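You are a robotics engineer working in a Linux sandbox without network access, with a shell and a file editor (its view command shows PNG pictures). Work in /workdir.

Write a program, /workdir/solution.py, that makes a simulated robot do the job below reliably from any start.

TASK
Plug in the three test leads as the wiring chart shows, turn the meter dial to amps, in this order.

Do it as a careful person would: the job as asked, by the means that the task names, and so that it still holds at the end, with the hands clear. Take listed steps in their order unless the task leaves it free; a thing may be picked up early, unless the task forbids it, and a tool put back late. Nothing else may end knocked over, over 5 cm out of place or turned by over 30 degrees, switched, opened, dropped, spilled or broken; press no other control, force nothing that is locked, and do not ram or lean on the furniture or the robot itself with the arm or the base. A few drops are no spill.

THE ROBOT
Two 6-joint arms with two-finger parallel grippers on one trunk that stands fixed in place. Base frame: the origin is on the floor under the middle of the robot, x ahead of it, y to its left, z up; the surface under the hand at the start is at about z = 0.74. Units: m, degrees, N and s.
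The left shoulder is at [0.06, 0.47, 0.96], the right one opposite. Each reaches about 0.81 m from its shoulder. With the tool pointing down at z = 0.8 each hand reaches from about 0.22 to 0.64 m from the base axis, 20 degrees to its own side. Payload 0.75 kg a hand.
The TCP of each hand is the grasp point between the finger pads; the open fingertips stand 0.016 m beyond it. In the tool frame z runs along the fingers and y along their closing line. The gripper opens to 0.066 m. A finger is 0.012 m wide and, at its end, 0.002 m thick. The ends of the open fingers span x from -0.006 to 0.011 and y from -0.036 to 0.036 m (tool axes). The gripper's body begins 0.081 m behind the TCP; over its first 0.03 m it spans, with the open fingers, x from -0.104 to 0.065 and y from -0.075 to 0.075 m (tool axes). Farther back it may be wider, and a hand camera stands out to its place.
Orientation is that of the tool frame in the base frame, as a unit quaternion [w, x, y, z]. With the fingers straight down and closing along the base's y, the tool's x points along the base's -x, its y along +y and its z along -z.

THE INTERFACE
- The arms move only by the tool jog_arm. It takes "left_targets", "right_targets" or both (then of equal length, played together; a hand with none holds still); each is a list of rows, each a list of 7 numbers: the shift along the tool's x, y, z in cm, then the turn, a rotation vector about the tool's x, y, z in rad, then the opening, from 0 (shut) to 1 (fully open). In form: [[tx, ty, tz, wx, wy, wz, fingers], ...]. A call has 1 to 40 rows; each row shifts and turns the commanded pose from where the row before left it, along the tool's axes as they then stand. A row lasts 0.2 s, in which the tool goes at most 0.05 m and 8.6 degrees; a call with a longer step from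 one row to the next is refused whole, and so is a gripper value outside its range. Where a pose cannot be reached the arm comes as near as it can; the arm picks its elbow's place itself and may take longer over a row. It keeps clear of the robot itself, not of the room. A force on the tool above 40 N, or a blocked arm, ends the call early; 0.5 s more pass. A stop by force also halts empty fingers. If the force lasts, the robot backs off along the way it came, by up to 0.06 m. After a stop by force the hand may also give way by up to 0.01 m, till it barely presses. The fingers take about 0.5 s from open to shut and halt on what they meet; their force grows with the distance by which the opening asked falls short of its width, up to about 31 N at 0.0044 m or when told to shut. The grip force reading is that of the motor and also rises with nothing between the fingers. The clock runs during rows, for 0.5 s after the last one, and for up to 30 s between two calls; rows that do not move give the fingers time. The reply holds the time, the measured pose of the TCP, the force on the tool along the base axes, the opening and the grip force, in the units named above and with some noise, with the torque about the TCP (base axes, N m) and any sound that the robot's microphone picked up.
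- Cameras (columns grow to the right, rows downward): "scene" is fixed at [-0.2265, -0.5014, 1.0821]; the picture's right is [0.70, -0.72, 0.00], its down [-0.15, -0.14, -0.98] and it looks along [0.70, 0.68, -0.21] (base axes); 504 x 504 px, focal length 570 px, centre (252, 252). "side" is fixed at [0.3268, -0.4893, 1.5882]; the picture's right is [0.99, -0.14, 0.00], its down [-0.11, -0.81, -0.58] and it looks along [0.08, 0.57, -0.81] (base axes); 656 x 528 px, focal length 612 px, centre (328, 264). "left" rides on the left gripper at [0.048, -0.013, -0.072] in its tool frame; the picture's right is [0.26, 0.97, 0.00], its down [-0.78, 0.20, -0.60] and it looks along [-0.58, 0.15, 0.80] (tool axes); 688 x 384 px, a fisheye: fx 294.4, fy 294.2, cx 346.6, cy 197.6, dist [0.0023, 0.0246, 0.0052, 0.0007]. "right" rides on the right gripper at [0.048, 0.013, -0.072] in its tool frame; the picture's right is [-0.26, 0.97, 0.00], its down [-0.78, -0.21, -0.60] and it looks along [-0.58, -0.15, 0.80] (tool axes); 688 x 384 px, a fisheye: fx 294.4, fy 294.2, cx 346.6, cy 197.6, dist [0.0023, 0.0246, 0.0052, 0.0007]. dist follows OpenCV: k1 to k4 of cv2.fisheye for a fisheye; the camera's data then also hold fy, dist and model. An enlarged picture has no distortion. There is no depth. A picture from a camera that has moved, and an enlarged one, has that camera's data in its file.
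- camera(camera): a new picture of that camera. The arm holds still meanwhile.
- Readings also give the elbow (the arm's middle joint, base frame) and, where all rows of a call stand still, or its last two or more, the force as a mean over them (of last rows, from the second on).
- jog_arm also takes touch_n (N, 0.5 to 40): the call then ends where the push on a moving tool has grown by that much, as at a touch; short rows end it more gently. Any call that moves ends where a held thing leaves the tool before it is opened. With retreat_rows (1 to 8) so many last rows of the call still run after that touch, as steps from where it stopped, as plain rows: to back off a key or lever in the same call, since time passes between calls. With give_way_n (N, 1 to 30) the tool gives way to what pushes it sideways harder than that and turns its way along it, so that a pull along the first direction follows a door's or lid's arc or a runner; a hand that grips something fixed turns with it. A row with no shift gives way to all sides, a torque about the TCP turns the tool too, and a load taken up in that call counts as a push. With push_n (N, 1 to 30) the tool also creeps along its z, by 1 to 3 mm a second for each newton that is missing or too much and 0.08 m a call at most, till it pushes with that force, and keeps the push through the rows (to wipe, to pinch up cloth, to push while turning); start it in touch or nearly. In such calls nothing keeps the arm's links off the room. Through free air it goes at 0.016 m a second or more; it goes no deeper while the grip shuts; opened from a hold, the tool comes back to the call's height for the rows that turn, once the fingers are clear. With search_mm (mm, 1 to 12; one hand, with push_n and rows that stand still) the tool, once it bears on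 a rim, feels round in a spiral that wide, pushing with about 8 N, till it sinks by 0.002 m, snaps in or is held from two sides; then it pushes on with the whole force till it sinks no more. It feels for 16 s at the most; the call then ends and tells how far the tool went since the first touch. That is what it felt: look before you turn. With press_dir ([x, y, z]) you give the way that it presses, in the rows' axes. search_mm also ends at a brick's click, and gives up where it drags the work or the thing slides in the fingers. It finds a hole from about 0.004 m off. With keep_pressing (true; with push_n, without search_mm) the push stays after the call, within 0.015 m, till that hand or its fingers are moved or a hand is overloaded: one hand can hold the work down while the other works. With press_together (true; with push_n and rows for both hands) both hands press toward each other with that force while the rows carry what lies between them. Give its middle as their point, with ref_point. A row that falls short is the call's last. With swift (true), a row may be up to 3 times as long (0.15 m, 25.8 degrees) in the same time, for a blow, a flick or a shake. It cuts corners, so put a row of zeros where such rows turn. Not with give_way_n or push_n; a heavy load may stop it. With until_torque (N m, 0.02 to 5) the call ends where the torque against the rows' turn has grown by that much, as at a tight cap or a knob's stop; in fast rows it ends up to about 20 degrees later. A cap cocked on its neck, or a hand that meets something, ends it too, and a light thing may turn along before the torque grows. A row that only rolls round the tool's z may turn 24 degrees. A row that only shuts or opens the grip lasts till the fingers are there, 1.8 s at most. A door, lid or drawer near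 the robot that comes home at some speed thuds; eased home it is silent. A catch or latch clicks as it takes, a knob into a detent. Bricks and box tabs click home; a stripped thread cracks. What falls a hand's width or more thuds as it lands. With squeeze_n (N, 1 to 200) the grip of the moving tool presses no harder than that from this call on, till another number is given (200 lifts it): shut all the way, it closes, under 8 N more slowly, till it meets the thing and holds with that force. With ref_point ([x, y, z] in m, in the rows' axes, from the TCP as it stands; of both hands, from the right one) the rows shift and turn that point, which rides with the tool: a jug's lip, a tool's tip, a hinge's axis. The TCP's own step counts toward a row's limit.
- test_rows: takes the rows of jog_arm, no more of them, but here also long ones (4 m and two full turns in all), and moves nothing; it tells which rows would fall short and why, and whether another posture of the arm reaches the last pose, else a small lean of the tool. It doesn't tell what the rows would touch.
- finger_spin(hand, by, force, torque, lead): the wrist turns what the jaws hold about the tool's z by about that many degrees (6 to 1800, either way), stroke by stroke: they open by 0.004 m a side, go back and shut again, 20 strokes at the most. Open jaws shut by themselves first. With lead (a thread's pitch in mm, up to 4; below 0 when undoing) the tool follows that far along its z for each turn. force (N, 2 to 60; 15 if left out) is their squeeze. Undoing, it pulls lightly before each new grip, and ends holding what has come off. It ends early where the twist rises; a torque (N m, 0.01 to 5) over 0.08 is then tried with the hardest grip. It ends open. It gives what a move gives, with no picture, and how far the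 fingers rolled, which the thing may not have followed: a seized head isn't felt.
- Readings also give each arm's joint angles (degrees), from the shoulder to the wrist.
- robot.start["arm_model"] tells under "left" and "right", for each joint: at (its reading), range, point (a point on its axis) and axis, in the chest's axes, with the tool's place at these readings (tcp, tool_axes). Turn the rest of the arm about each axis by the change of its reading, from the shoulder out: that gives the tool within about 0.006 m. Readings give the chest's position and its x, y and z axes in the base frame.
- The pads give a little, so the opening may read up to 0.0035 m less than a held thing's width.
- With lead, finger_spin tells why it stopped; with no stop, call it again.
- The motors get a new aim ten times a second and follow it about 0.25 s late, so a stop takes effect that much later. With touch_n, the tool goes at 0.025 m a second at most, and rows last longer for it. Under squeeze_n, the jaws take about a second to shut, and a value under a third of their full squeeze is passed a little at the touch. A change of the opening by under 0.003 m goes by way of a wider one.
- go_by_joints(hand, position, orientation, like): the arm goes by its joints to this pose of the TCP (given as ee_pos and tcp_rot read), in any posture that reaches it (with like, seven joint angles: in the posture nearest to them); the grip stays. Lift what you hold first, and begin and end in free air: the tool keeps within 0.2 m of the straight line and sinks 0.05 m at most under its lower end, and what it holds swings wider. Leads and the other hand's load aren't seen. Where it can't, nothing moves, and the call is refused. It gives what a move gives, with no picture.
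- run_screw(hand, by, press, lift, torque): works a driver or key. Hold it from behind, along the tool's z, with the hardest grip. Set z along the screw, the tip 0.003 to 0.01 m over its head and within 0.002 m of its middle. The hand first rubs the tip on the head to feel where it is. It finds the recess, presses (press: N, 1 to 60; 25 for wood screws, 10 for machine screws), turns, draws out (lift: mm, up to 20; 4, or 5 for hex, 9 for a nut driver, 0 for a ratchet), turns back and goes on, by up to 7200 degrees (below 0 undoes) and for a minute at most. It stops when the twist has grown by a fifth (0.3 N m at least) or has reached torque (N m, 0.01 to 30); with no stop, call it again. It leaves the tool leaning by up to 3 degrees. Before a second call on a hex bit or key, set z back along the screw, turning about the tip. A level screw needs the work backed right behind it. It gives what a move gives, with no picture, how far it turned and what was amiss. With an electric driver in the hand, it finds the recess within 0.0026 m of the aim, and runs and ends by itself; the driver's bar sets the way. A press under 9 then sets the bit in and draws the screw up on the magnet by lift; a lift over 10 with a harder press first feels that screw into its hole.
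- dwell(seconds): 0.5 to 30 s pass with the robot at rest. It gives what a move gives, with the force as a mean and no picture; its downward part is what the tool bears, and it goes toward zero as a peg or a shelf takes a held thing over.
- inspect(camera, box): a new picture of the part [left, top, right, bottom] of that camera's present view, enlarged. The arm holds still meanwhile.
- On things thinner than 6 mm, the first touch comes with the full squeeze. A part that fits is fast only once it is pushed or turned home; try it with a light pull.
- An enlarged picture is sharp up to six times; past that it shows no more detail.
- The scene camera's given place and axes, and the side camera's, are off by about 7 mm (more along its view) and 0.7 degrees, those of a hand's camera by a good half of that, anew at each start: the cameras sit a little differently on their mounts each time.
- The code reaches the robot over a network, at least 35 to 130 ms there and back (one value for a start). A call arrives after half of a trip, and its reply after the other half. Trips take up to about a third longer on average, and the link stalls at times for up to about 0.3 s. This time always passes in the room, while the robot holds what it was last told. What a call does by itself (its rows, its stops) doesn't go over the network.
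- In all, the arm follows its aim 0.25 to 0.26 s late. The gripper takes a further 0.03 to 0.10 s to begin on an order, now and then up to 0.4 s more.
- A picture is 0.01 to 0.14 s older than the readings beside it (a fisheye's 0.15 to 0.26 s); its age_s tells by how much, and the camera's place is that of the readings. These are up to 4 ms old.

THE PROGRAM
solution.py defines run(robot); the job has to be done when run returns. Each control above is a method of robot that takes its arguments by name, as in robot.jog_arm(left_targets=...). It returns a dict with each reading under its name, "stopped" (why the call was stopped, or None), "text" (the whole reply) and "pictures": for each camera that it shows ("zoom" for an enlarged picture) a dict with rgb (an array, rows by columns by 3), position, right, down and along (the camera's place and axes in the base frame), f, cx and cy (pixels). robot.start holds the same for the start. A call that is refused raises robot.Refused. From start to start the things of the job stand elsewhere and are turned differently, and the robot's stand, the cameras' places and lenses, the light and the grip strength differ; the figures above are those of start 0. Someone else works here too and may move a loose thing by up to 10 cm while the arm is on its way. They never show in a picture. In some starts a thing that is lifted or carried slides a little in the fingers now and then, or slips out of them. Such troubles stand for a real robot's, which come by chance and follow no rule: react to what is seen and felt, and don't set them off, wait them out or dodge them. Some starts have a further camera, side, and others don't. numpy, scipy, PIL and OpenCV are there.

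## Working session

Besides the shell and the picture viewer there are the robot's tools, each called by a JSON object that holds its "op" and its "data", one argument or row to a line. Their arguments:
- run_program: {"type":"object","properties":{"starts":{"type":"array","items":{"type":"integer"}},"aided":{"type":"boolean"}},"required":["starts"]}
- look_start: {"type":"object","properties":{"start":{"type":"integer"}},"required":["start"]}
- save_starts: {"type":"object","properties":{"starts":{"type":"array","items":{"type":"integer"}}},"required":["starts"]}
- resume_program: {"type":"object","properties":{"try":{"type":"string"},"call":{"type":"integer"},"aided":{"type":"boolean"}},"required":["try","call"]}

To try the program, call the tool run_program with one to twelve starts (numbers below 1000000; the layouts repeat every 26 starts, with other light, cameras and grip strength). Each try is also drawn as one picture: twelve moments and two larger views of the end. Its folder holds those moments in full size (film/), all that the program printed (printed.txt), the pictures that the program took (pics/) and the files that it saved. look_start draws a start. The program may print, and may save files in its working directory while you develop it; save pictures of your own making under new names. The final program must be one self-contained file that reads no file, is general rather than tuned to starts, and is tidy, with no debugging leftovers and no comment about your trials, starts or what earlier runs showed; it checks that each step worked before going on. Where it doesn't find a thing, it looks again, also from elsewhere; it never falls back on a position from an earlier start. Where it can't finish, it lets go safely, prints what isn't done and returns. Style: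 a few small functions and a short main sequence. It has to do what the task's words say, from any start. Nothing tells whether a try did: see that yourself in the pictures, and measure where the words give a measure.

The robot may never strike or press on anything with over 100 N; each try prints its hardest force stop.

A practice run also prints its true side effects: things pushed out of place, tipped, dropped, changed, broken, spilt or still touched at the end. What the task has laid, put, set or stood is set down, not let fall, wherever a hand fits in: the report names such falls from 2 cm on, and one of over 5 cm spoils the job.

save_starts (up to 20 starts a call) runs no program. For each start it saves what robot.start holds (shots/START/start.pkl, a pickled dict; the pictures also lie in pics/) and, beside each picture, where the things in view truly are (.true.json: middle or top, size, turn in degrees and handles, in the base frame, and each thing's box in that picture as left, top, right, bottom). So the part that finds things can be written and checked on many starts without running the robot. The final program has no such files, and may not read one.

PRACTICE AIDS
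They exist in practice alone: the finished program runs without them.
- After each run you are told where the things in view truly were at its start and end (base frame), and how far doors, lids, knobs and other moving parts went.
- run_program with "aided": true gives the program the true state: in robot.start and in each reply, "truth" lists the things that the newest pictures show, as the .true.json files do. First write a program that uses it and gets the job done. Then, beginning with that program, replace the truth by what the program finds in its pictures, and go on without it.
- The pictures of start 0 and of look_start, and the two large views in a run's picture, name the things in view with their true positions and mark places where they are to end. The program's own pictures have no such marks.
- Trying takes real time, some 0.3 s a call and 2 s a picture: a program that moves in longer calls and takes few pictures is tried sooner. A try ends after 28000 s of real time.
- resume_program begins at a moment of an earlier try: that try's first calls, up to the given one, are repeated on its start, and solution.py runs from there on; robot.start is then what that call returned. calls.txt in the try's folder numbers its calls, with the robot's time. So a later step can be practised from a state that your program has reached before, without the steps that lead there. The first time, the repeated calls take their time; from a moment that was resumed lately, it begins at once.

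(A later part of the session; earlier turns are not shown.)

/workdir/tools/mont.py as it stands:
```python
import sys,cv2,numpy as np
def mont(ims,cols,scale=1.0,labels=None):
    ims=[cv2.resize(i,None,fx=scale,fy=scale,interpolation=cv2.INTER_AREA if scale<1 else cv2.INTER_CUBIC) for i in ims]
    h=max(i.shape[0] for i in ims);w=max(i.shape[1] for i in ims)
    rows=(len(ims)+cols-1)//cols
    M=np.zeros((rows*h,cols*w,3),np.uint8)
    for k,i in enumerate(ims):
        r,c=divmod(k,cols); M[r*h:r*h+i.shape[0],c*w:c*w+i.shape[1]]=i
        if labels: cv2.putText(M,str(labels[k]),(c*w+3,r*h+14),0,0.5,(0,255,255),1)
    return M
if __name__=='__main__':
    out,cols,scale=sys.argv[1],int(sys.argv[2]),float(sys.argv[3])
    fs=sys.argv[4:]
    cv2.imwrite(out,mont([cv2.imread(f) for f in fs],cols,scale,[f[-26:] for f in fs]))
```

View /workdir/runs/003_start0/film.png

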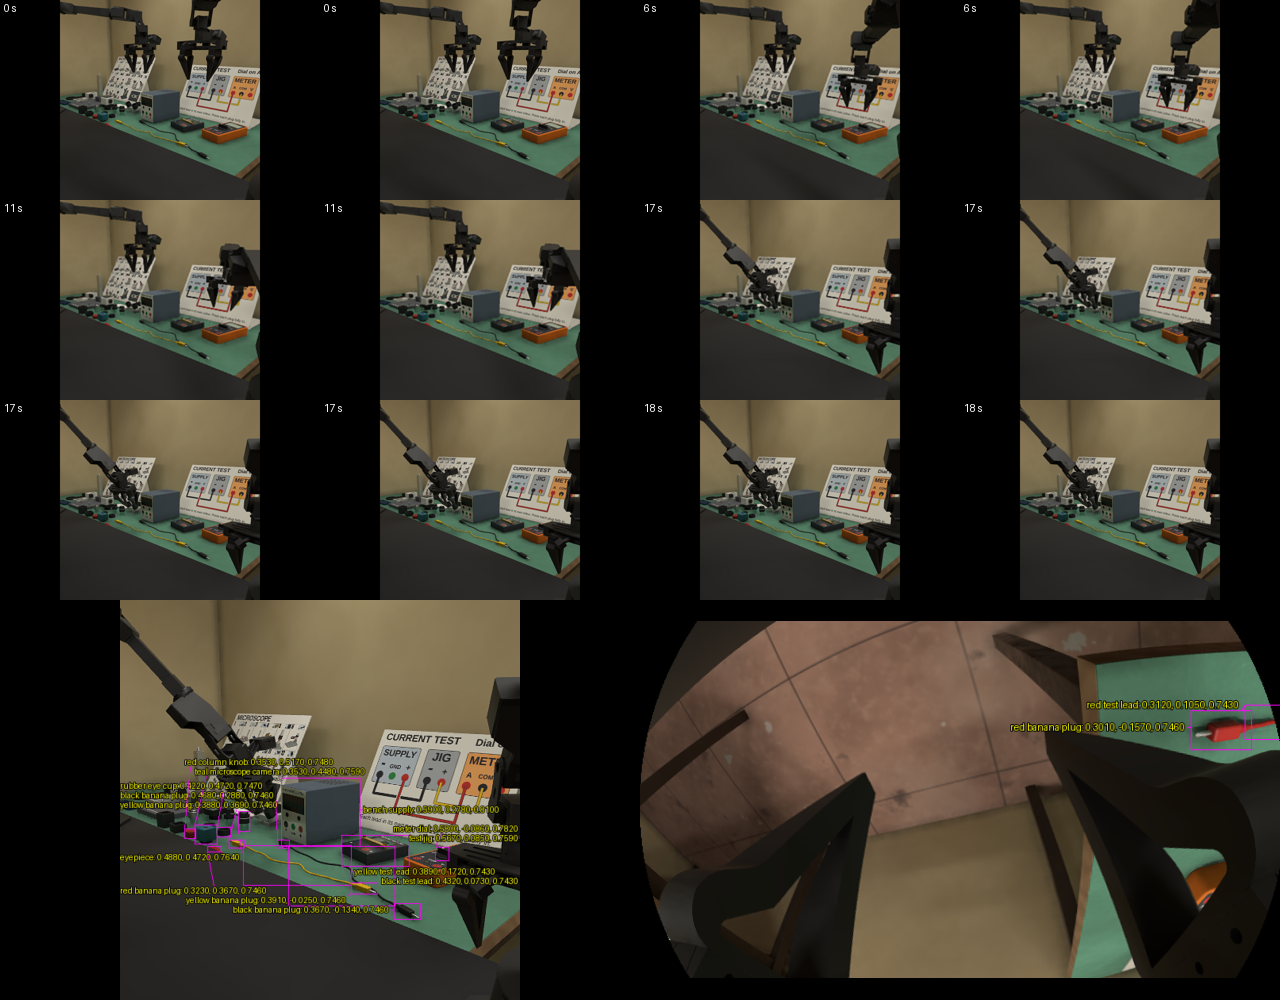

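```bash
cd /workdir; P=runs/003_start0/pics; python3 tools/mont.py v/a.png 3 0.9 $P/{014,022,026,028,030,031}_zoom.png; cat $P/014_zoom.json $P/012_right.json $P/022_zoom.json $P/021_right.json
```

```text
{"position": [0.4705, -0.101, 0.9675], "right": [0.2539, 0.9668, -0.0284], "down": [0.8357, -0.2045, 0.5097], "along": [0.487, -0.1531, -0.8599], "f": 916.1, "cx": 115.7, "cy": 335.3, "age_s": 0.176}{"position": [0.4705, -0.1012, 0.966], "right": [0.2537, 0.9667, -0.0337], "down": [0.8384, -0.2023, 0.5061], "along": [0.4825, -0.1567, -0.8617], "f": 294.4, "cx": 346.6, "cy": 197.6, "fy": 294.2, "dist": [0.0023, 0.0246, 0.0052, 0.0007], "model": "fisheye", "age_s": 0.187}{"position": [0.2021, -0.3263, 0.886], "right": [0.2532, 0.9673, 0.0182], "down": [0.7376, -0.2051, 0.6433], "along": [0.626, -0.1494, -0.7653], "f": 324.2, "cx": -7.4, "cy": 695.1, "age_s": 0.183}{"position": [0.2021, -0.3263, 0.886], "right": [0.2532, 0.9673, 0.0182], "down": [0.7376, -0.2051, 0.6433], "along": [0.626, -0.1494, -0.7653], "f": 294.4, "cx": 346.6, "cy": 197.6, "fy": 294.2, "dist": [0.0023, 0.0246, 0.0052, 0.0007], "model": "fisheye", "age_s": 0.17}
```

View /workdir/v/a.png

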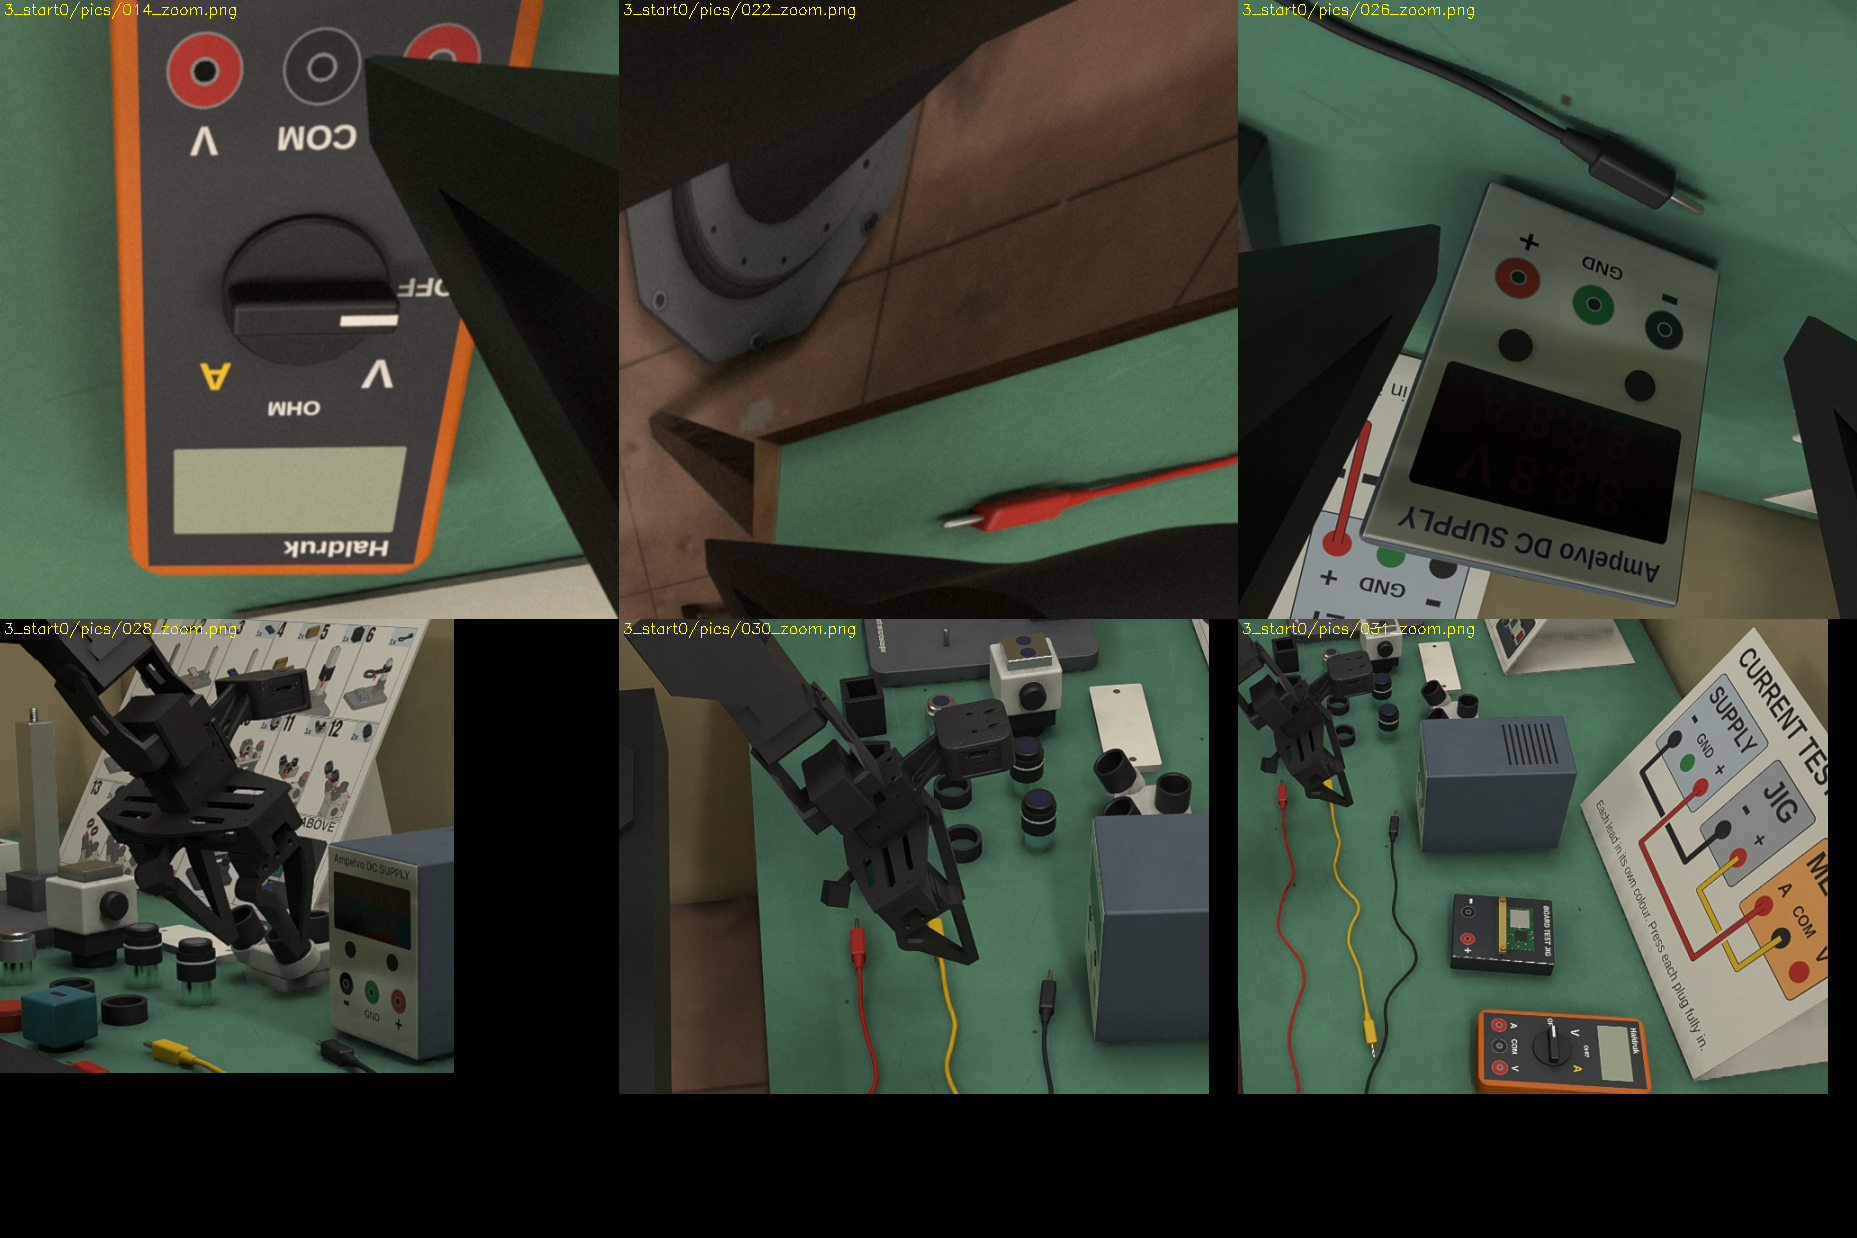

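```bash
cd /workdir; cat > dev/base1.py <<'E'
import numpy as np, cv2, pickle, time, json
from scipy.spatial.transform import Rotation as Rot
np.set_printoptions(precision=4, suppress=True, linewidth=160)
def rv(v): return Rot.from_rotvec(v).as_matrix()
def lg(R): return Rot.from_matrix(R).as_rotvec()
def quat(q): return Rot.from_quat([q[1],q[2],q[3],q[0]]).as_matrix()
def Rz(d): c,s=np.cos(np.radians(d)),np.sin(np.radians(d));return np.array([[c,-s,0],[s,c,0],[0,0,1]])
def Ry(d): c,s=np.cos(np.radians(d)),np.sin(np.radians(d));return np.array([[c,0,s],[0,1,0],[-s,0,c]])
def Rx(d): c,s=np.cos(np.radians(d)),np.sin(np.radians(d));return np.array([[1,0,0],[0,c,-s],[0,s,c]])
DOWN=np.diag([-1.,1,-1])
def aim(h,tilt): return Rz(h)@Ry(-tilt)@DOWN
UP,FORE,HAND,BEND=0.3058,0.3,0.1998,11.23
def fk(sg,q):
    A=Rz(sg*q[0]);e=np.array([0.06,-sg*0.47,0.96])+A@Ry(q[1]+BEND)@[0,0,UP]
    F=A@Ry(q[1]+q[2]-90);w=e+F[:,0]*FORE;R=F@Rx(sg*q[3])@Ry(q[4])@Rx(sg*q[5])@Ry(90)
    return w+R[:,2]*HAND,R
LIM=np.array([[-175,175],[-104,70],[2,178],[-175,175],[-105,126],[-175,175]])
def ik(sg,p,R):
    w=p-R[:,2]*HAND-[0.06,-sg*0.47,0.96];d=np.linalg.norm(w)
    if d>UP+FORE-1e-4: return None
    az=np.degrees(np.arctan2(w[1],w[0]));el=np.degrees(np.arcsin(w[2]/d))
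    a=np.degrees(np.arccos((UP**2+d*d-FORE**2)/(2*UP*d)));b=np.degrees(np.arccos((FORE**2+d*d-UP**2)/(2*FORE*d)))
    q1=90-el-a-BEND;pitch=b-el
    M=(Rz(az)@Ry(pitch)).T@R@Ry(-90)
    return np.array([sg*az,q1,pitch+90-q1,sg*np.degrees(np.arctan2(M[1,0],-M[2,0])),np.degrees(np.arccos(np.clip(M[0,0],-1,1))),sg*np.degrees(np.arctan2(M[0,1],M[0,2]))])
LOG=[]
class Arm:
    def __init__(s,robot,side):
        s.robot=robot;s.side=side;s.sg=1 if side=='right' else -1
        s.read(robot.start if 'time' in robot.start else robot.dwell(seconds=0.5));s.g=1.0 if s.w>0.06 else (0. if s.w<0.014 else s.w/0.066)
    def read(s,r):
        s.r=r;s.p=np.array(r[s.side+'_ee_pos']);s.R=quat(r[s.side+'_tcp_rot']);s.q=np.delete(r[s.side+'_joint angles'],2);s.F=np.array(r[s.side+'_wrist_force']);s.w=r[s.side+'_width']
    def jog(s,rows,tag='',**k):
        t=time.time()
        r=s.robot.jog_arm(**{s.side+'_targets':[[float(x) for x in r] for r in rows]},**k);s.read(r)
        extra=[l for l in r['text'].split('\n') if not l.startswith(('time:','left_','right_','chest','left joints','right joints'))]
        print(f"{tag} {s.side[0]} t={r['time']} rt={time.time()-t:.1f} p={s.p} q={s.q} F={s.F} w={s.w} gf={r[s.side+'_grip_force']} stop={r['stopped']} {extra}")
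        return r
    def follow(s,poses,hold=0,**k):
        rows=[];p0,R0=s.p,s.R
        for p,R in poses:
            rows.append([*(R0.T@(p-p0)*100),*lg(R0.T@R),s.g]);p0,R0=p,R
        rows+=[[0,0,0,0,0,0,s.g]]*hold
        for i in range(0,len(rows),40):
            r=s.jog(rows[i:i+40],**k)
            if r['stopped']:break
        return r
    def go(s,p,R=None,v=0.03,w=7,**k):
        R=s.R if R is None else R;d=np.array(p,float)-s.p;a=lg(s.R.T@R)
        n=max(1,int(np.ceil(max(np.linalg.norm(d)/v,np.degrees(np.linalg.norm(a))/w))))
        return s.follow([(s.p+d*i/n,s.R@rv(a*i/n)) for i in range(1,n+1)],**k)
    def goj(s,p,R,**k):
        p=np.array(p,float);q=ik(s.sg,p,R);print('goal q',q)
        assert q is not None and (q>LIM[:,0]).all() and (q<LIM[:,1]).all()
        n=int(max(np.abs(q-s.q).sum()/8,np.linalg.norm(p-s.p)/0.03))+1
        return s.follow([(s.p+(p-s.p)*i/n,fk(s.sg,s.q+(q-s.q)*i/n)[1]) for i in range(1,n+1)],**k)
    def grip(s,g,**k):
        s.g=g;return s.jog([[0,0,0,0,0,0,g]],'grip',**k)
def snap(robot,cam,box=None,tag='',arm=None):
    r=robot.camera(camera=cam) if box is None else robot.inspect(camera=cam,box=[int(b) for b in box])
    pic=r['pictures'][cam if box is None else 'zoom']
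    LOG.append(dict(tag=tag,cam=cam,box=box,pic=pic,truth=r.get('truth'),state=None if arm is None else {k:v for k,v in arm.r.items() if k!='pictures'}));print('pic',len(LOG)-1,tag,cam,pic['f'])
    return pic
def dump(): pickle.dump(LOG,open('log.pkl','wb'))
def project(pic,P):
    P=np.atleast_2d(P);A=np.array([pic['right'],pic['down'],pic['along']]);c=(P-pic['position'])@A.T
    if pic.get('model')=='fisheye':
        r=np.hypot(c[:,0],c[:,1]);th=np.arctan2(r,c[:,2]);k=pic['dist'];td=th*(1+k[0]*th**2+k[1]*th**4+k[2]*th**6+k[3]*th**8)
        u=c[:,:2]*(td/np.maximum(r,1e-9))[:,None]
    else: u=c[:,:2]/c[:,2:]
    return u*[pic['f'],pic.get('fy',pic['f'])]+[pic['cx'],pic['cy']]
def box_at(pic,P,w,h=None):
    h=h or w;u=project(pic,P)[0];H,W=pic['rgb'].shape[:2]
    l=np.clip(u[0]-w/2,0,W-w);t=np.clip(u[1]-h/2,0,H-h);return [l,t,l+w,t+h]
def things(r,name): return [t for t in r['truth'] if t['name']==name]
def view_pose(arm,P,R,dist):
    cam=np.array([0.048,0.013*arm.sg,-0.072]);d=np.array([-0.3,-0.14*arm.sg,0.94]);d/=np.linalg.norm(d)
    return np.array(P)-R@(cam+d*dist)
E
cat dev/base1.py - > solution.py <<'E'
def run(robot):
    L=Arm(robot,'left');R=Arm(robot,'right')
    for a in (L,R): print(fk(a.sg,a.q),a.p,a.R,ik(a.sg,a.p,a.R),a.q)
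    m=np.array([0.585,-0.089,0.776]);j=np.array([0.567,0.085,0.772]);s=np.array([0.50,0.287,0.805])
    def view(a,P,h,t,d,w,tag):
        Rr=aim(h,t);a.goj(view_pose(a,P,Rr,d),Rr,hold=4)
        p=snap(robot,a.side,tag=tag,arm=a);snap(robot,a.side,box_at(p,P,w),tag,a)
    try:
        L.goj([0.3,0.3,1.0],DOWN)
        for h,t,d in((0,25,0.26),(30,15,0.24),(80,15,0.24),(-40,20,0.24),(20,45,0.26)): view(R,m,h,t,d,240,'meter')
        view(R,j,40,30,0.24,200,'jig')
        pl=np.array([0.301,-0.157,0.746])
        view(R,pl,-20,-15,0.14,160,'plug')
        view(R,pl,70,10,0.14,160,'plug')
        view(R,[0.391,-0.025,0.746],-13,30,0.16,160,'plug')
        R.goj([0.3,-0.35,1.0],DOWN)
        for h,t,d in((0,25,0.22),(-40,15,0.2),(-80,15,0.24),(30,30,0.22)): view(L,j,h,t,d,220,'jig')
        for h,t,d in((-6,45,0.2),(20,35,0.2),(-25,25,0.22)): view(L,s,h,t,d,240,'supply')
        L.goj([0.3,0.3,1.0],DOWN)
        for c in('side','scene'):
            p=snap(robot,c)
            for P in (m,j,s): snap(robot,c,box_at(p,P,140,112 if c=='side' else 140))
    finally: dump()
E
```

```text
(no output)
```

{"op": "run_program", "data": {
  "starts": [0],
  "aided": true
}}

```text
start 0: the program crashed; ended at 15 s after 10 calls; force stops 0; side effects: none; picture: runs/004_start0/film.png
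truly, at the start (base frame, m): red test lead middle [0.312, 0.105, 0.743]; red banana plug middle [0.323, 0.367, 0.746], turned -87.0 degrees; red banana plug middle [0.301, -0.157, 0.746], turned -109.0 degrees; yellow test lead middle [0.389, 0.172, 0.743]; yellow banana plug middle [0.388, 0.369, 0.746], turned -72.0 degrees; yellow banana plug middle [0.391, -0.025, 0.746], turned -103.0 degrees; black test lead middle [0.432, 0.073, 0.743]; black banana plug middle [0.468, 0.288, 0.746], turned 102.0 degrees; black banana plug middle [0.367, -0.134, 0.746], turned 59.0 degrees; meter dial middle [0.58, -0.086, 0.782], turned to 0.0 degrees (shut 0.0, open 135.0); bench supply middle [0.59, 0.278, 0.81], turned -96.0 degrees; test jig middle [0.567, 0.085, 0.759], turned -103.0 degrees; teal microscope camera middle [0.353, 0.448, 0.759], turned -84.0 degrees; orange multimeter middle [0.591, -0.089, 0.758], turned -102.0 degrees; rubber eye cup middle [0.422, 0.472, 0.747], turned -90.0 degrees; eyepiece middle [0.488, 0.472, 0.764], turned -90.0 degrees
truly, at the end (base frame, m): red test lead middle [0.312, 0.105, 0.743]; red banana plug middle [0.323, 0.367, 0.746], turned -87.0 degrees; red banana plug middle [0.301, -0.157, 0.746], turned -109.0 degrees; yellow test lead middle [0.389, 0.172, 0.743]; yellow banana plug middle [0.388, 0.369, 0.746], turned -72.0 degrees; yellow banana plug middle [0.391, -0.025, 0.746], turned -103.0 degrees; black test lead middle [0.432, 0.073, 0.743]; black banana plug middle [0.468, 0.288, 0.746], turned 102.0 degrees; black banana plug middle [0.367, -0.134, 0.746], turned 59.0 degrees; meter dial middle [0.58, -0.086, 0.782], turned to 0.0 degrees (shut 0.0, open 135.0); orange multimeter middle [0.591, -0.089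, 0.758], turned -102.0 degrees; test jig middle [0.567, 0.085, 0.759], turned -103.0 degrees; teal microscope camera middle [0.353, 0.448, 0.759], turned -84.0 degrees; rubber eye cup middle [0.422, 0.472, 0.747], turned -90.0 degrees; red column knob middle [0.353, 0.517, 0.748], turned -90.0 degrees; bench supply middle [0.59, 0.278, 0.81], turned -96.0 degrees
truly, parts that move: meter dial turns from 0 (shut) to 135 (open) degrees: 0 at the start, 0 to 0 on the way, 0 at the end
(array([0.3739, 0.1874, 1.0122]), array([[-1.    ,  0.0018, -0.0091],
       [ 0.0017,  1.    ,  0.0082],
       [ 0.0091,  0.0082, -0.9999]])) [0.3743 0.1876 1.012 ] [[-1.      0.     -0.008 ]
 [-0.      1.      0.01  ]
 [ 0.008   0.01   -0.9999]] [41.9962 13.1544 81.9589 -0.1195 85.6107 42.0061] [42.  13.1 82.   0.  85.6 41.9]
(array([ 0.3305, -0.1245,  1.0123]), array([[-1.    , -0.0034, -0.0089],
       [-0.0034,  1.    , -0.0085],
       [ 0.0089, -0.0085, -0.9999]])) [ 0.3312 -0.1246  1.0123] [[-1.    -0.002 -0.006]
 [-0.002  1.    -0.008]
 [ 0.006 -0.008 -1.   ]] [51.8678 16.3834 77.2243 -0.0132 86.965  51.754 ] [51.9 16.4 77.2  0.1 87.1 51.7]
goal q [ 35.3112 -10.9568 113.6652   0.      77.2916  35.3112]
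 l t=2.6 rt=1.0 p=[0.3017 0.2982 0.9991] q=[ 35.3 -10.  112.9   0.2  77.9  35. ] F=[ 8.3 -6.6  3.1] w=0.0659 gf=0.0 stop=None []
goal q [ 49.96    38.5936  62.1631 -21.0741  64.1349  56.7074]
 r t=6.4 rt=1.3 p=[ 0.4809 -0.0659  0.9239] q=[ 50.1  37.9  62.5 -20.6  64.6  56.3] F=[-11.6 -13.7  -0.8] w=0.0659 gf=0.0 stop=None []
pic 0 meter right 294.4
pic 1 meter right 671.6
goal q [39.4438 40.406  56.8651 -2.6262 67.9442 10.1143]
 r t=10.2 rt=1.3 p=[ 0.521  -0.1023  0.9181] q=[39.5 40.5 57.  -2.8 67.4 10.5] F=[-14.6 -11.8  -2.3] w=0.0659 gf=0.0 stop=None []
pic 2 meter right 294.4
pic 3 meter right 671.6
goal q [ 29.2376  45.5359  47.4772  11.8429  77.6279 -52.3586]
 r t=14.8 rt=1.7 p=[ 0.5538 -0.1474  0.9186] q=[ 29.2  45.9  46.9  11.9  78.1 -52.6] F=[-20.1 -11.7  -4.4] w=0.0659 gf=0.0 stop=None []
pic 4 meter right 294.4
pic 5 meter right 671.6
goal q None
Traceback (most recent call last):
  File "solution.py", line 88, in run
    for h,t,d in((0,25,0.26),(30,15,0.24),(80,15,0.24),(-40,20,0.24),(20,45,0.26)): view(R,m,h,t,d,240,'meter')
                                                                                    ~~~~^^^^^^^^^^^^^^^^^^^^^^^
  File "solution.py", line 84, in view
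    Rr=aim(h,t);a.goj(view_pose(a,P,Rr,d),Rr,hold=4)
                ~~~~~^^^^^^^^^^^^^^^^^^^^^^^^^^^^^^^
  File "solution.py", line 54, in goj
    assert q is not None and (q>LIM[:,0]).all() and (q<LIM[:,1]).all()
           ^^^^^^^^^^^^^^^^^^^^^^^^^^^^^^^^^^^^^^^^^^^^^^^^^^^^^^^^^^^
AssertionError
```

```bash
cd /workdir; sed -i 's/^LOG=\[\]/LOG=[]\nimport builtins\ndef print(*a):\n    with open("out.txt","a") as f: builtins.print(*a,file=f)/' dev/base1.py solution.py
sed -i 's/        Rr=aim(h,t);a.goj(view_pose(a,P,Rr,d),Rr,hold=4)/        Rr=aim(h,t)\n        try: a.goj(view_pose(a,P,Rr,d),Rr,hold=4)\n        except AssertionError: return/' solution.py
```

```text
(no output)
```

{"op": "run_program", "data": {
  "starts": [0],
  "aided": true
}}

```text
start 0: the program ran to its end; ended at 105 s after 55 calls; force stops 0; side effects: none; picture: runs/005_start0/film.png
truly, at the start (base frame, m): red test lead middle [0.312, 0.105, 0.743]; red banana plug middle [0.323, 0.367, 0.746], turned -87.0 degrees; red banana plug middle [0.301, -0.157, 0.746], turned -109.0 degrees; yellow test lead middle [0.389, 0.172, 0.743]; yellow banana plug middle [0.388, 0.369, 0.746], turned -72.0 degrees; yellow banana plug middle [0.391, -0.025, 0.746], turned -103.0 degrees; black test lead middle [0.432, 0.073, 0.743]; black banana plug middle [0.468, 0.288, 0.746], turned 102.0 degrees; black banana plug middle [0.367, -0.134, 0.746], turned 59.0 degrees; meter dial middle [0.58, -0.086, 0.782], turned to 0.0 degrees (shut 0.0, open 135.0); bench supply middle [0.59, 0.278, 0.81], turned -96.0 degrees; test jig middle [0.567, 0.085, 0.759], turned -103.0 degrees; teal microscope camera middle [0.353, 0.448, 0.759], turned -84.0 degrees; orange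 multimeter middle [0.591, -0.089, 0.758], turned -102.0 degrees; rubber eye cup middle [0.422, 0.472, 0.747], turned -90.0 degrees; eyepiece middle [0.488, 0.472, 0.764], turned -90.0 degrees
truly, at the end (base frame, m): red test lead middle [0.312, 0.105, 0.743]; red banana plug middle [0.323, 0.367, 0.746], turned -87.0 degrees; red banana plug middle [0.301, -0.157, 0.746], turned -109.0 degrees; yellow test lead middle [0.389, 0.172, 0.743]; yellow banana plug middle [0.388, 0.369, 0.746], turned -72.0 degrees; yellow banana plug middle [0.391, -0.025, 0.746], turned -103.0 degrees; black test lead middle [0.432, 0.073, 0.743]; black banana plug middle [0.468, 0.288, 0.746], turned 102.0 degrees; black banana plug middle [0.367, -0.134, 0.746], turned 59.0 degrees; meter dial middle [0.58, -0.086, 0.782], turned to 0.0 degrees (shut 0.0, open 135.0); teal microscope camera middle [0.353, 0.448, 0.759], turned -84.0 degrees; rubber eye cup middle [0.422, 0.472, 0.747], turned -90.0 degrees; red column knob middle [0.353, 0.517, 0.748], turned -90.0 degrees; eyepiece middle [0.488, 0.472, 0.764], turned -90.0 degrees; bench supply middle [0.59, 0.278, 0.81], turned -96.0 degrees; rubber eye cup middle [0.422, 0.542, 0.747], turned -90.0 degrees
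truly, parts that move: meter dial turns from 0 (shut) to 135 (open) degrees: 0 at the start, 0 to 0 on the way, 0 at the end
```

```bash
cd /workdir; python3 tools/mont.py v/a.png 6 0.45 runs/005_start0/pics/*zoom.png; grep -c . runs/005_start0/out.txt; grep -v "stop=None \[\]" runs/005_start0/out.txt | grep -v "^pic" | grep -v "^goal" | tail -5
```

```text
84
(array([ 0.3305, -0.1245,  1.0123]), array([[-1.    , -0.0034, -0.0089],
       [-0.0034,  1.    , -0.0085],
       [ 0.0089, -0.0085, -0.9999]])) [ 0.3312 -0.1246  1.0123] [[-1.    -0.002 -0.006]
 [-0.002  1.    -0.008]
 [ 0.006 -0.008 -1.   ]] [51.8678 16.3834 77.2243 -0.0132 86.965  51.754 ] [51.9 16.4 77.2  0.1 87.1 51.7]
```

View /workdir/v/a.png

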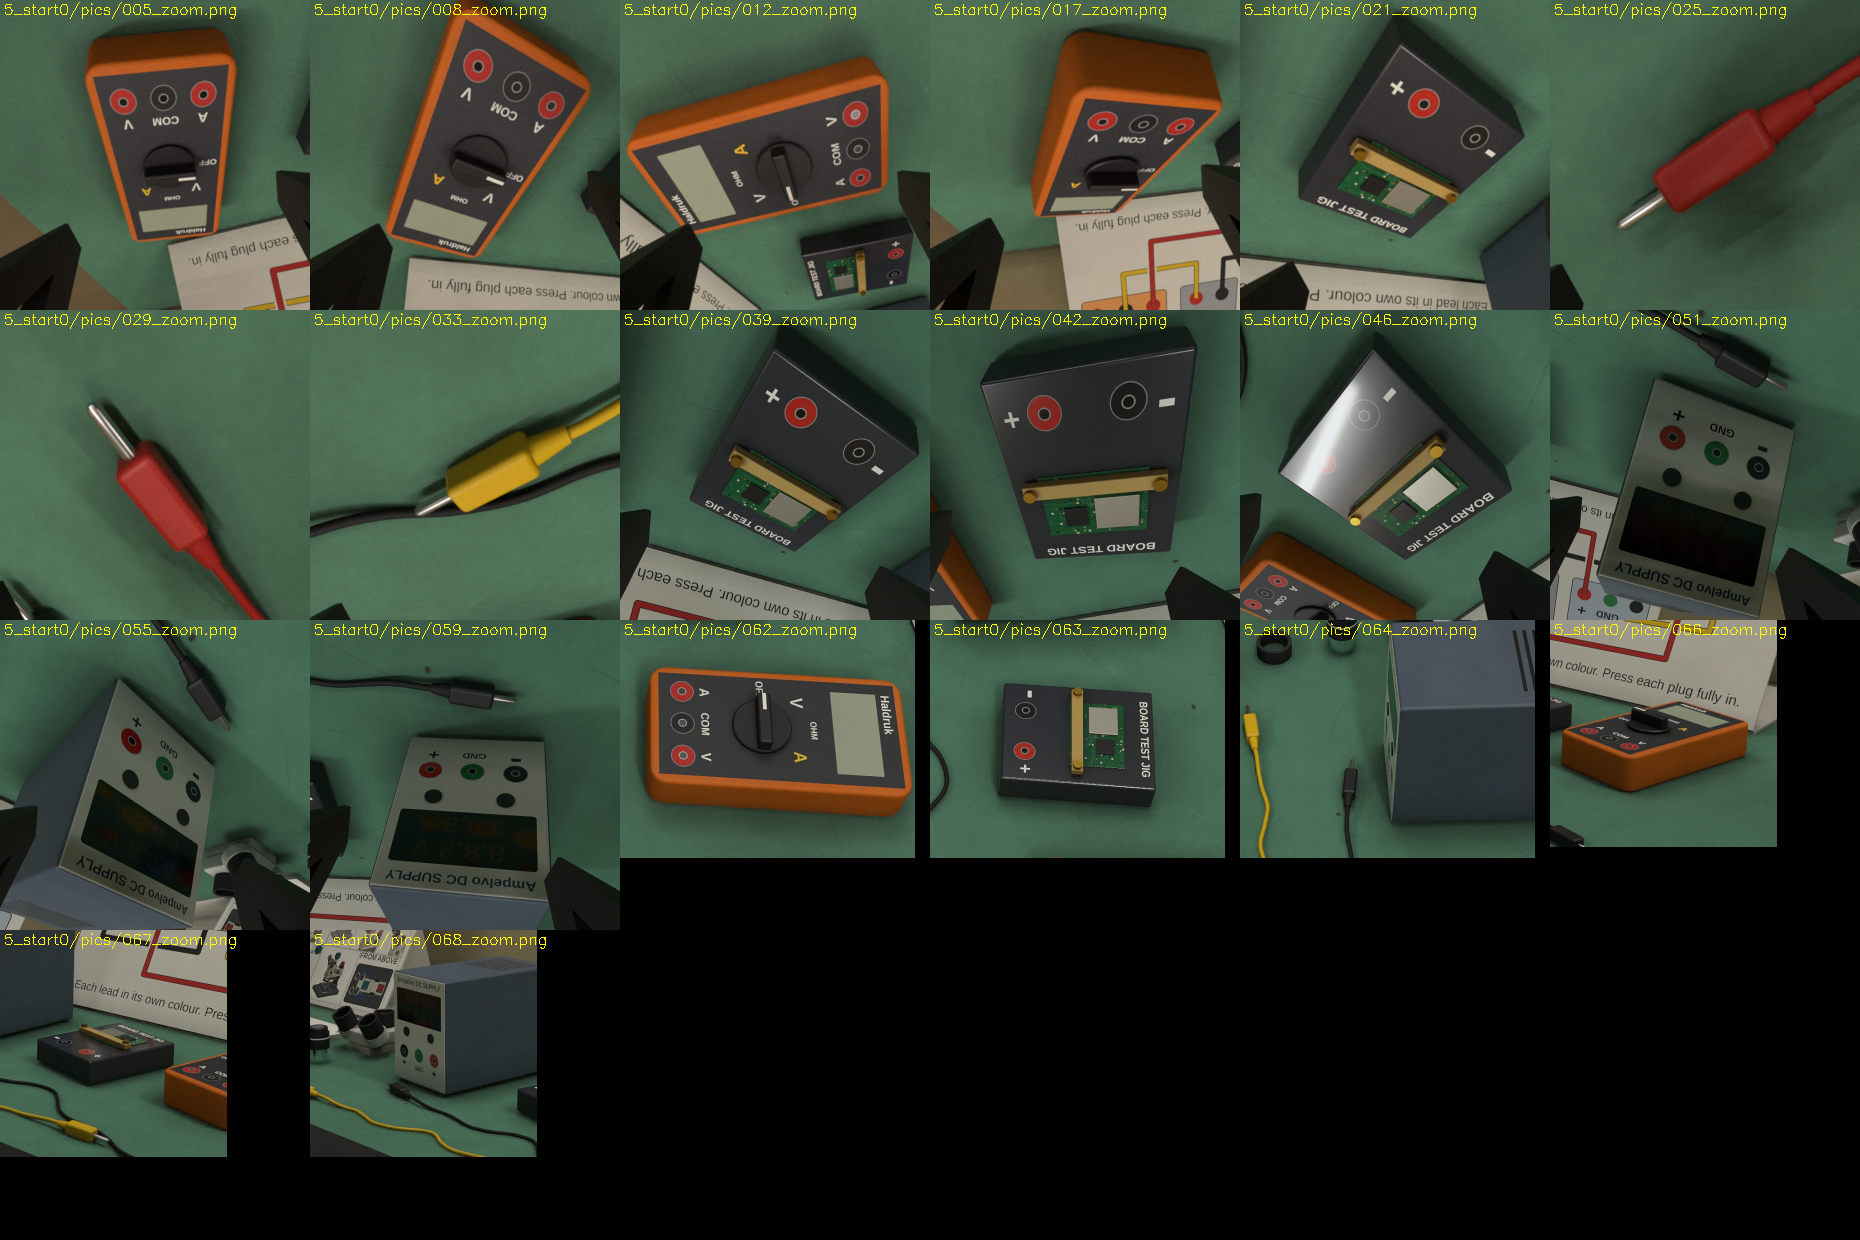

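```bash
cd /workdir; cat > tools/rect0.py <<'E'
import sys;sys.path[:0]=['dev','tools']
from base1 import *
from builtins import print
from mont import mont
def load(f):
    p=json.load(open(f+'.json'));p={k:np.array(v) if isinstance(v,list) else v for k,v in p.items()};p['rgb']=cv2.imread(f+'.png')[...,::-1].copy();return p
def rect(pic,o,R,x0,x1,y0,y1,ppm):
    X,Y=np.meshgrid(np.arange(x0,x1,1/ppm),np.arange(y1,y0,-1/ppm))
    u=project(pic,o+(np.stack([X,Y,0*X],-1).reshape(-1,3)/1000)@R.T).reshape(*X.shape,2).astype(np.float32)
    return cv2.remap(pic['rgb'][...,::-1],u[...,0],u[...,1],cv2.INTER_CUBIC)
def grid(im,x0,x1,y0,y1,ppm):
    im=im.copy()
    for x in range(int(np.ceil(x0/10))*10,x1,10):
        for y in range(int(np.ceil(y0/10))*10,y1,10):
            cv2.drawMarker(im,(int((x-x0)*ppm),int((y1-y)*ppm)),(255,255,0),0,5 if x and y else 9)
            if y==0: cv2.putText(im,str(x),(int((x-x0)*ppm)-8,12),0,.35,(0,255,255))
            if x==0: cv2.putText(im,str(y),(0,int((y1-y)*ppm)+4),0,.35,(0,255,255))
    return im
def pnp(pic,obj,px):
    K=np.array([[pic['f'],0,pic['cx']],[0,pic['f'],pic['cy']],[0,0,1]])
    ok,r,t=cv2.solvePnP(np.array(obj,float)/1000,np.array(px,float),K,None,flags=cv2.SOLVEPNP_SQPNP)
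    A=np.array([pic['right'],pic['down'],pic['along']]).T
    return pic['position']+A@t.ravel(),A@rv(r.ravel())
if __name__=='__main__':
    P='runs/005_start0/pics/'
    e=(-60,60,-100,100,4.5)
    a=grid(rect(load(P+'062_zoom'),np.array([0.591,-0.089,0.776]),Rz(-102),*e),*e)
    b=grid(rect(load(P+'063_zoom'),np.array([0.567,0.085,0.770]),Rz(-103),*e),*e)
    p=load('runs/003_start0/pics/026_zoom')
    px=(np.array([[1719,266],[1491,183],[1361,535],[1621,606]])-[1238,0])/0.9
    o,R=pnp(p,[[-52,0,0],[52,0,0],[52,140,0],[-52,140,0]],px);print(o,R)
    e2=(-60,60,-30,170,4.5)
    c=grid(rect(p,o,R,*e2),*e2)
    cv2.imwrite('v/a.png',mont([a,b,c],3))
E
python3 tools/rect0.py
```

```text
[0.5057 0.297  0.7501] [[-0.0342  0.2786 -0.9599]
 [-0.9946 -0.1033  0.0055]
 [-0.0976  0.9548  0.2806]]
```

View /workdir/v/a.png

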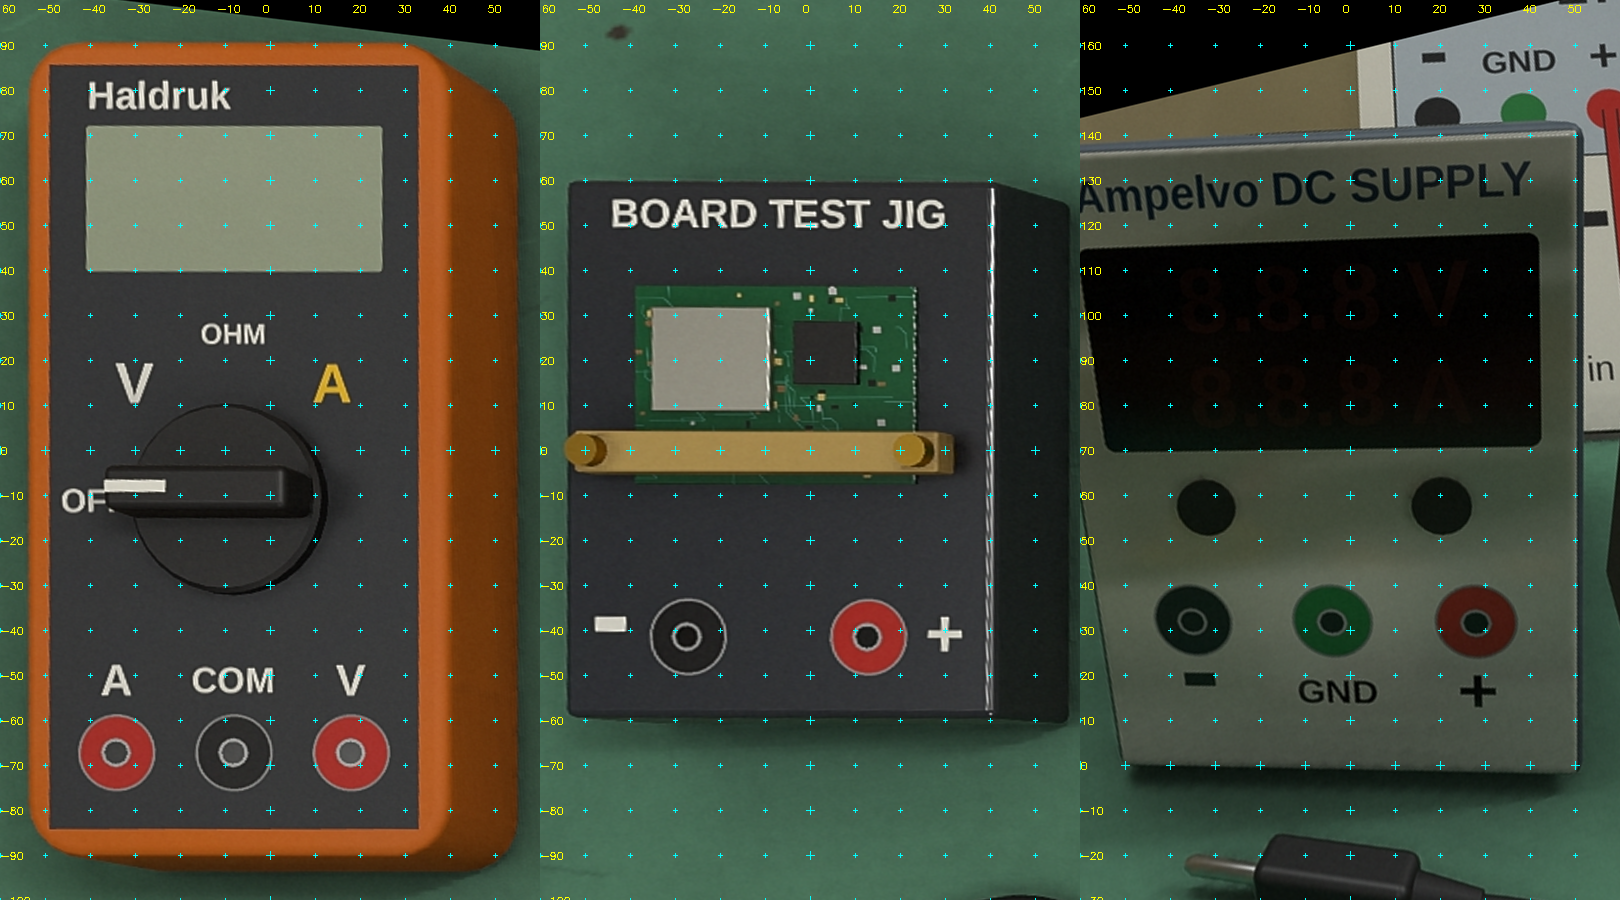

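```bash
cd /workdir; cat > tools/rect1.py <<'E'
from rect0 import *
from scipy.optimize import least_squares
P='runs/005_start0/pics/'
def norm(im,s):
    g=np.log(im.astype(np.float32)+12);b=cv2.GaussianBlur(g,(0,0),s)-cv2.GaussianBlur(g,(0,0),s*3)
    return b/np.sqrt(cv2.GaussianBlur((b*b).mean(-1),(0,0),s*5)+0.03**2)[...,None]
def coarse(pic,o,R,T,e):
    Ts=norm(cv2.resize(T,None,fx=1/e[4],fy=1/e[4],interpolation=cv2.INTER_AREA),2);best=(-1,)
    for dz in (-.015,0,.015):
      for a in range(-9,10,3):
        R2=R@Rz(a);o2=o+R[:,2]*dz;I=norm(rect(pic,o2,R2,e[0]-40,e[1]+40,e[2]-40,e[3]+40,1),2)
        _,m,_,l=cv2.minMaxLoc(cv2.matchTemplate(I,Ts,cv2.TM_CCORR_NORMED))
        if m>best[0]:best=(m,o2+R2@[l[0]-40,40-l[1],0]/1000,R2)
    return best
def fine(pic,o,R,T,M,e):
    X,Y=np.meshgrid(np.arange(e[0],e[1],1/e[4]),np.arange(e[3],e[2],-1/e[4]));Pm=np.stack([X,Y,0*X],-1)
    for s in (2.5,2.5,1.2,.6,.3):
        t=norm(T,s*e[4]);gy,gx=np.gradient(t,axis=(0,1));gx=gx*e[4];gy=-gy*e[4]
        for it in range(6):
            I=norm(rect(pic,o,R,*e),s*e[4]);bl=lambda a:cv2.GaussianBlur(a.mean(-1),(0,0),max(2,s*2)*e[4])
            c=bl(I*t)/np.sqrt(bl(I*I)*bl(t*t)+1e-3);w=np.clip(c,0,1)**4*M
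            k=(w>0.02)&(np.abs(gx).sum(-1)+np.abs(gy).sum(-1)>0.3/s)
            d=Pm[k]-R.T@(pic['position']-o)*1000
            g=np.stack([gx[k],gy[k],-(gx[k]*d[:,:1]+gy[k]*d[:,1:2])/d[:,2:]],-1)
            J=np.concatenate([g,np.cross(Pm[k][:,None],g)],-1).reshape(-1,6);W=np.repeat(w[k],3)
            x=np.linalg.solve(J.T@(J*W[:,None]),J.T@(W*(t-I)[k].ravel()))
            o=o+R@x[:3]/1000;R=R@rv(x[3:])
    return o,R,(c*M*(t*t).mean(-1)).sum()/(M*(t*t).mean(-1)).sum()
if __name__=='__main__':
  E={'meter':(-44,44,-88,88,4),'jig':(-47,47,-59,59,4),'supply':(-51,51,1,139,4)}
  truth={'meter':(np.array([0.591,-0.089,0.776]),Rz(-102)),'jig':(np.array([0.567,0.085,0.770]),Rz(-103)),'supply':(np.array([0.59,0.278,0.74])+Rz(-96)@[0,-.09,0],Rz(-96)@Rx(90))}
  T={}
  o,R=truth['meter'];T['meter']=rect(load(P+'062_zoom'),o+R@[-.008,.0008,0],R,*E['meter'])
  o,R=truth['jig'];T['jig']=rect(load(P+'063_zoom'),o+R@[-.007,.0005,0],R,*E['jig'])
  p=load('runs/003_start0/pics/026_zoom')
  o,R=pnp(p,[[-52,0,0],[52,0,0],[52,140,0],[-52,140,0]],(np.array([[1719,266],[1491,183],[1361,535],[1676,604]])-[1238,0])/0.9);T['supply']=rect(p,o,R,*E['supply'])
  log=pickle.load(open('runs/005_start0/log.pkl','rb'));out=[]
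  for l in log:
    n=l['tag']
    if n in T and l['box'] is not None:
        e=E[n];X,Y=np.meshgrid(np.arange(e[0],e[1],1/e[4]),np.arange(e[3],e[2],-1/e[4]))
        M={'meter':(np.hypot(X,Y+12)>26)&(np.abs(Y+12)>9),'jig':(Y<-15)|(Y>42),'supply':X<999}[n]
        m,o,R=coarse(l['pic'],*truth[n],T[n],e);o,R,sc=fine(l['pic'],o,R,T[n],M,e)
        dR=truth[n][1]@R.T;tcp=np.array(l['state'][l['cam']+'_ee_pos'])
        f=lambda p:(truth[n][0]+dR@(p-o)-p)*1000
        print(n,l['cam'],round(m,2),round(sc,2),'rot',np.degrees(lg(dR)).round(1),'cam',f(l['pic']['position']).round(1),'tcp',f(tcp).round(1),'obj',f(o).round(1),l['state'][l['cam']+'_joint angles'])
        out.append((n,l['pic'],o,R))
  pickle.dump((out,T,E),open('dev/al0.pkl','wb'))
E
cd /workdir; time PYTHONPATH=tools python3 tools/rect1.py
```

```text
Traceback (most recent call last):
  File "/workdir/tools/rect1.py", line 1, in <module>
    from rect0 import *
  File "/workdir/tools/rect0.py", line 2, in <module>
    from base1 import *
  File "/workdir/dev/base1.py", line 1, in <module>
    import numpy as np, cv2, pickle, time, json
ModuleNotFoundError: No module named 'cv2'

real	0m0.105s
user	0m0.162s
sys	0m0.012s
```

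```bash
cd /workdir; time python3 tools/rect1.py
```

```text
meter right 0.73 0.79 rot [ 0.1  1.7 -0.7] cam [ 6.5 -3.3 -1.2] tcp [ 4.9 -4.  -3.5] obj [ 0.4 -5.  -6.8] [50.0, 37.9, 0.0, 62.6, -20.4, 64.4, 56.1]
meter right 0.67 0.83 rot [ 0.8  1.8 -0.2] cam [ 4.3 -2.7 -1.5] tcp [ 2.6 -2.1 -3.2] obj [-1.7 -0.4 -5.1] [39.5, 40.6, 0.0, 56.6, -2.9, 67.7, 10.6]
meter right 0.84 0.83 rot [1.3 1.7 0.2] cam [ 1.2 -2.  -3.1] tcp [-0.7 -0.7 -2.4] obj [-5.   2.6 -2.3] [29.4, 45.7, 0.0, 47.1, 11.5, 77.9, -52.1]
meter right 0.55 0.64 rot [-0.   0.3 -1.9] cam [ 9.  -3.6 -1. ] tcp [ 9.4 -6.4 -1.4] obj [ 10.1 -10.9  -2.1] [50.6, 23.9, 0.0, 108.8, -70.9, 22.2, 92.2]
jig right 0.69 0.57 rot [ 0.2  1.7 -0.3] cam [ 5.7 -2.1  0.1] tcp [ 4.8 -2.4 -1.8] obj [ 1.1 -2.5 -4.1] [52.5, 46.3, 0.0, 51.9, -8.2, 51.6, 15.8]
jig left 0.65 0.65 rot [-2.6 -0.5  1.9] cam [-1.4 -9.1 -2.2] tcp [-1.4 -8.6 -2.2] obj [ -1.3 -11.6  -2.7] [48.9, 40.3, 0.0, 64.4, -21.9, 59.7, 57.8]
jig left 0.69 0.68 rot [-1.8 -0.2  2.5] cam [-4.8 -7.8 -3.1] tcp [-3.2 -7.  -1.9] obj [-2.5 -8.4 -1.5] [38.5, 43.0, 0.0, 59.3, 0.5, 62.5, -1.9]
jig left 0.61 0.37 rot [-0.7 -1.8  3.3] cam [-15.   -5.4  -4.8] tcp [-9.7 -4.7 -3.3] obj [-2.5 -4.1 -1.4] [30.6, 43.2, 0.0, 55.1, 11.8, 73.6, -51.7]
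supply left 0.87 0.8 rot [-3.1  2.  -1.9] cam [-10.8   1.3   0.8] tcp [-11.4  -2.6  -2.3] obj [-15.8 -13.5  -6.8] [39.8, 4.5, 0.0, 136.3, -92.8, 23.5, 118.5]
supply left 0.8 0.76 rot [-3.1 -0.4 -0.2] cam [-8.8 -6.3  0.5] tcp [-8.4 -8.3 -1.1] obj [ -7.1 -17.2  -3.4] [45.0, 12.8, 0.0, 113.3, -45.7, 46.5, 95.0]
supply left 0.89 0.75 rot [-1.9  0.1  1. ] cam [-4.4 -2.1  1. ] tcp [-4.2 -2.4  1.5] obj [-4.4 -6.7  1.6] [24.8, 2.4, 0.0, 120.2, -0.1, 33.7, 0.0]
real	1m19.365s
user	1m48.466s
sys	0m1.153s
```

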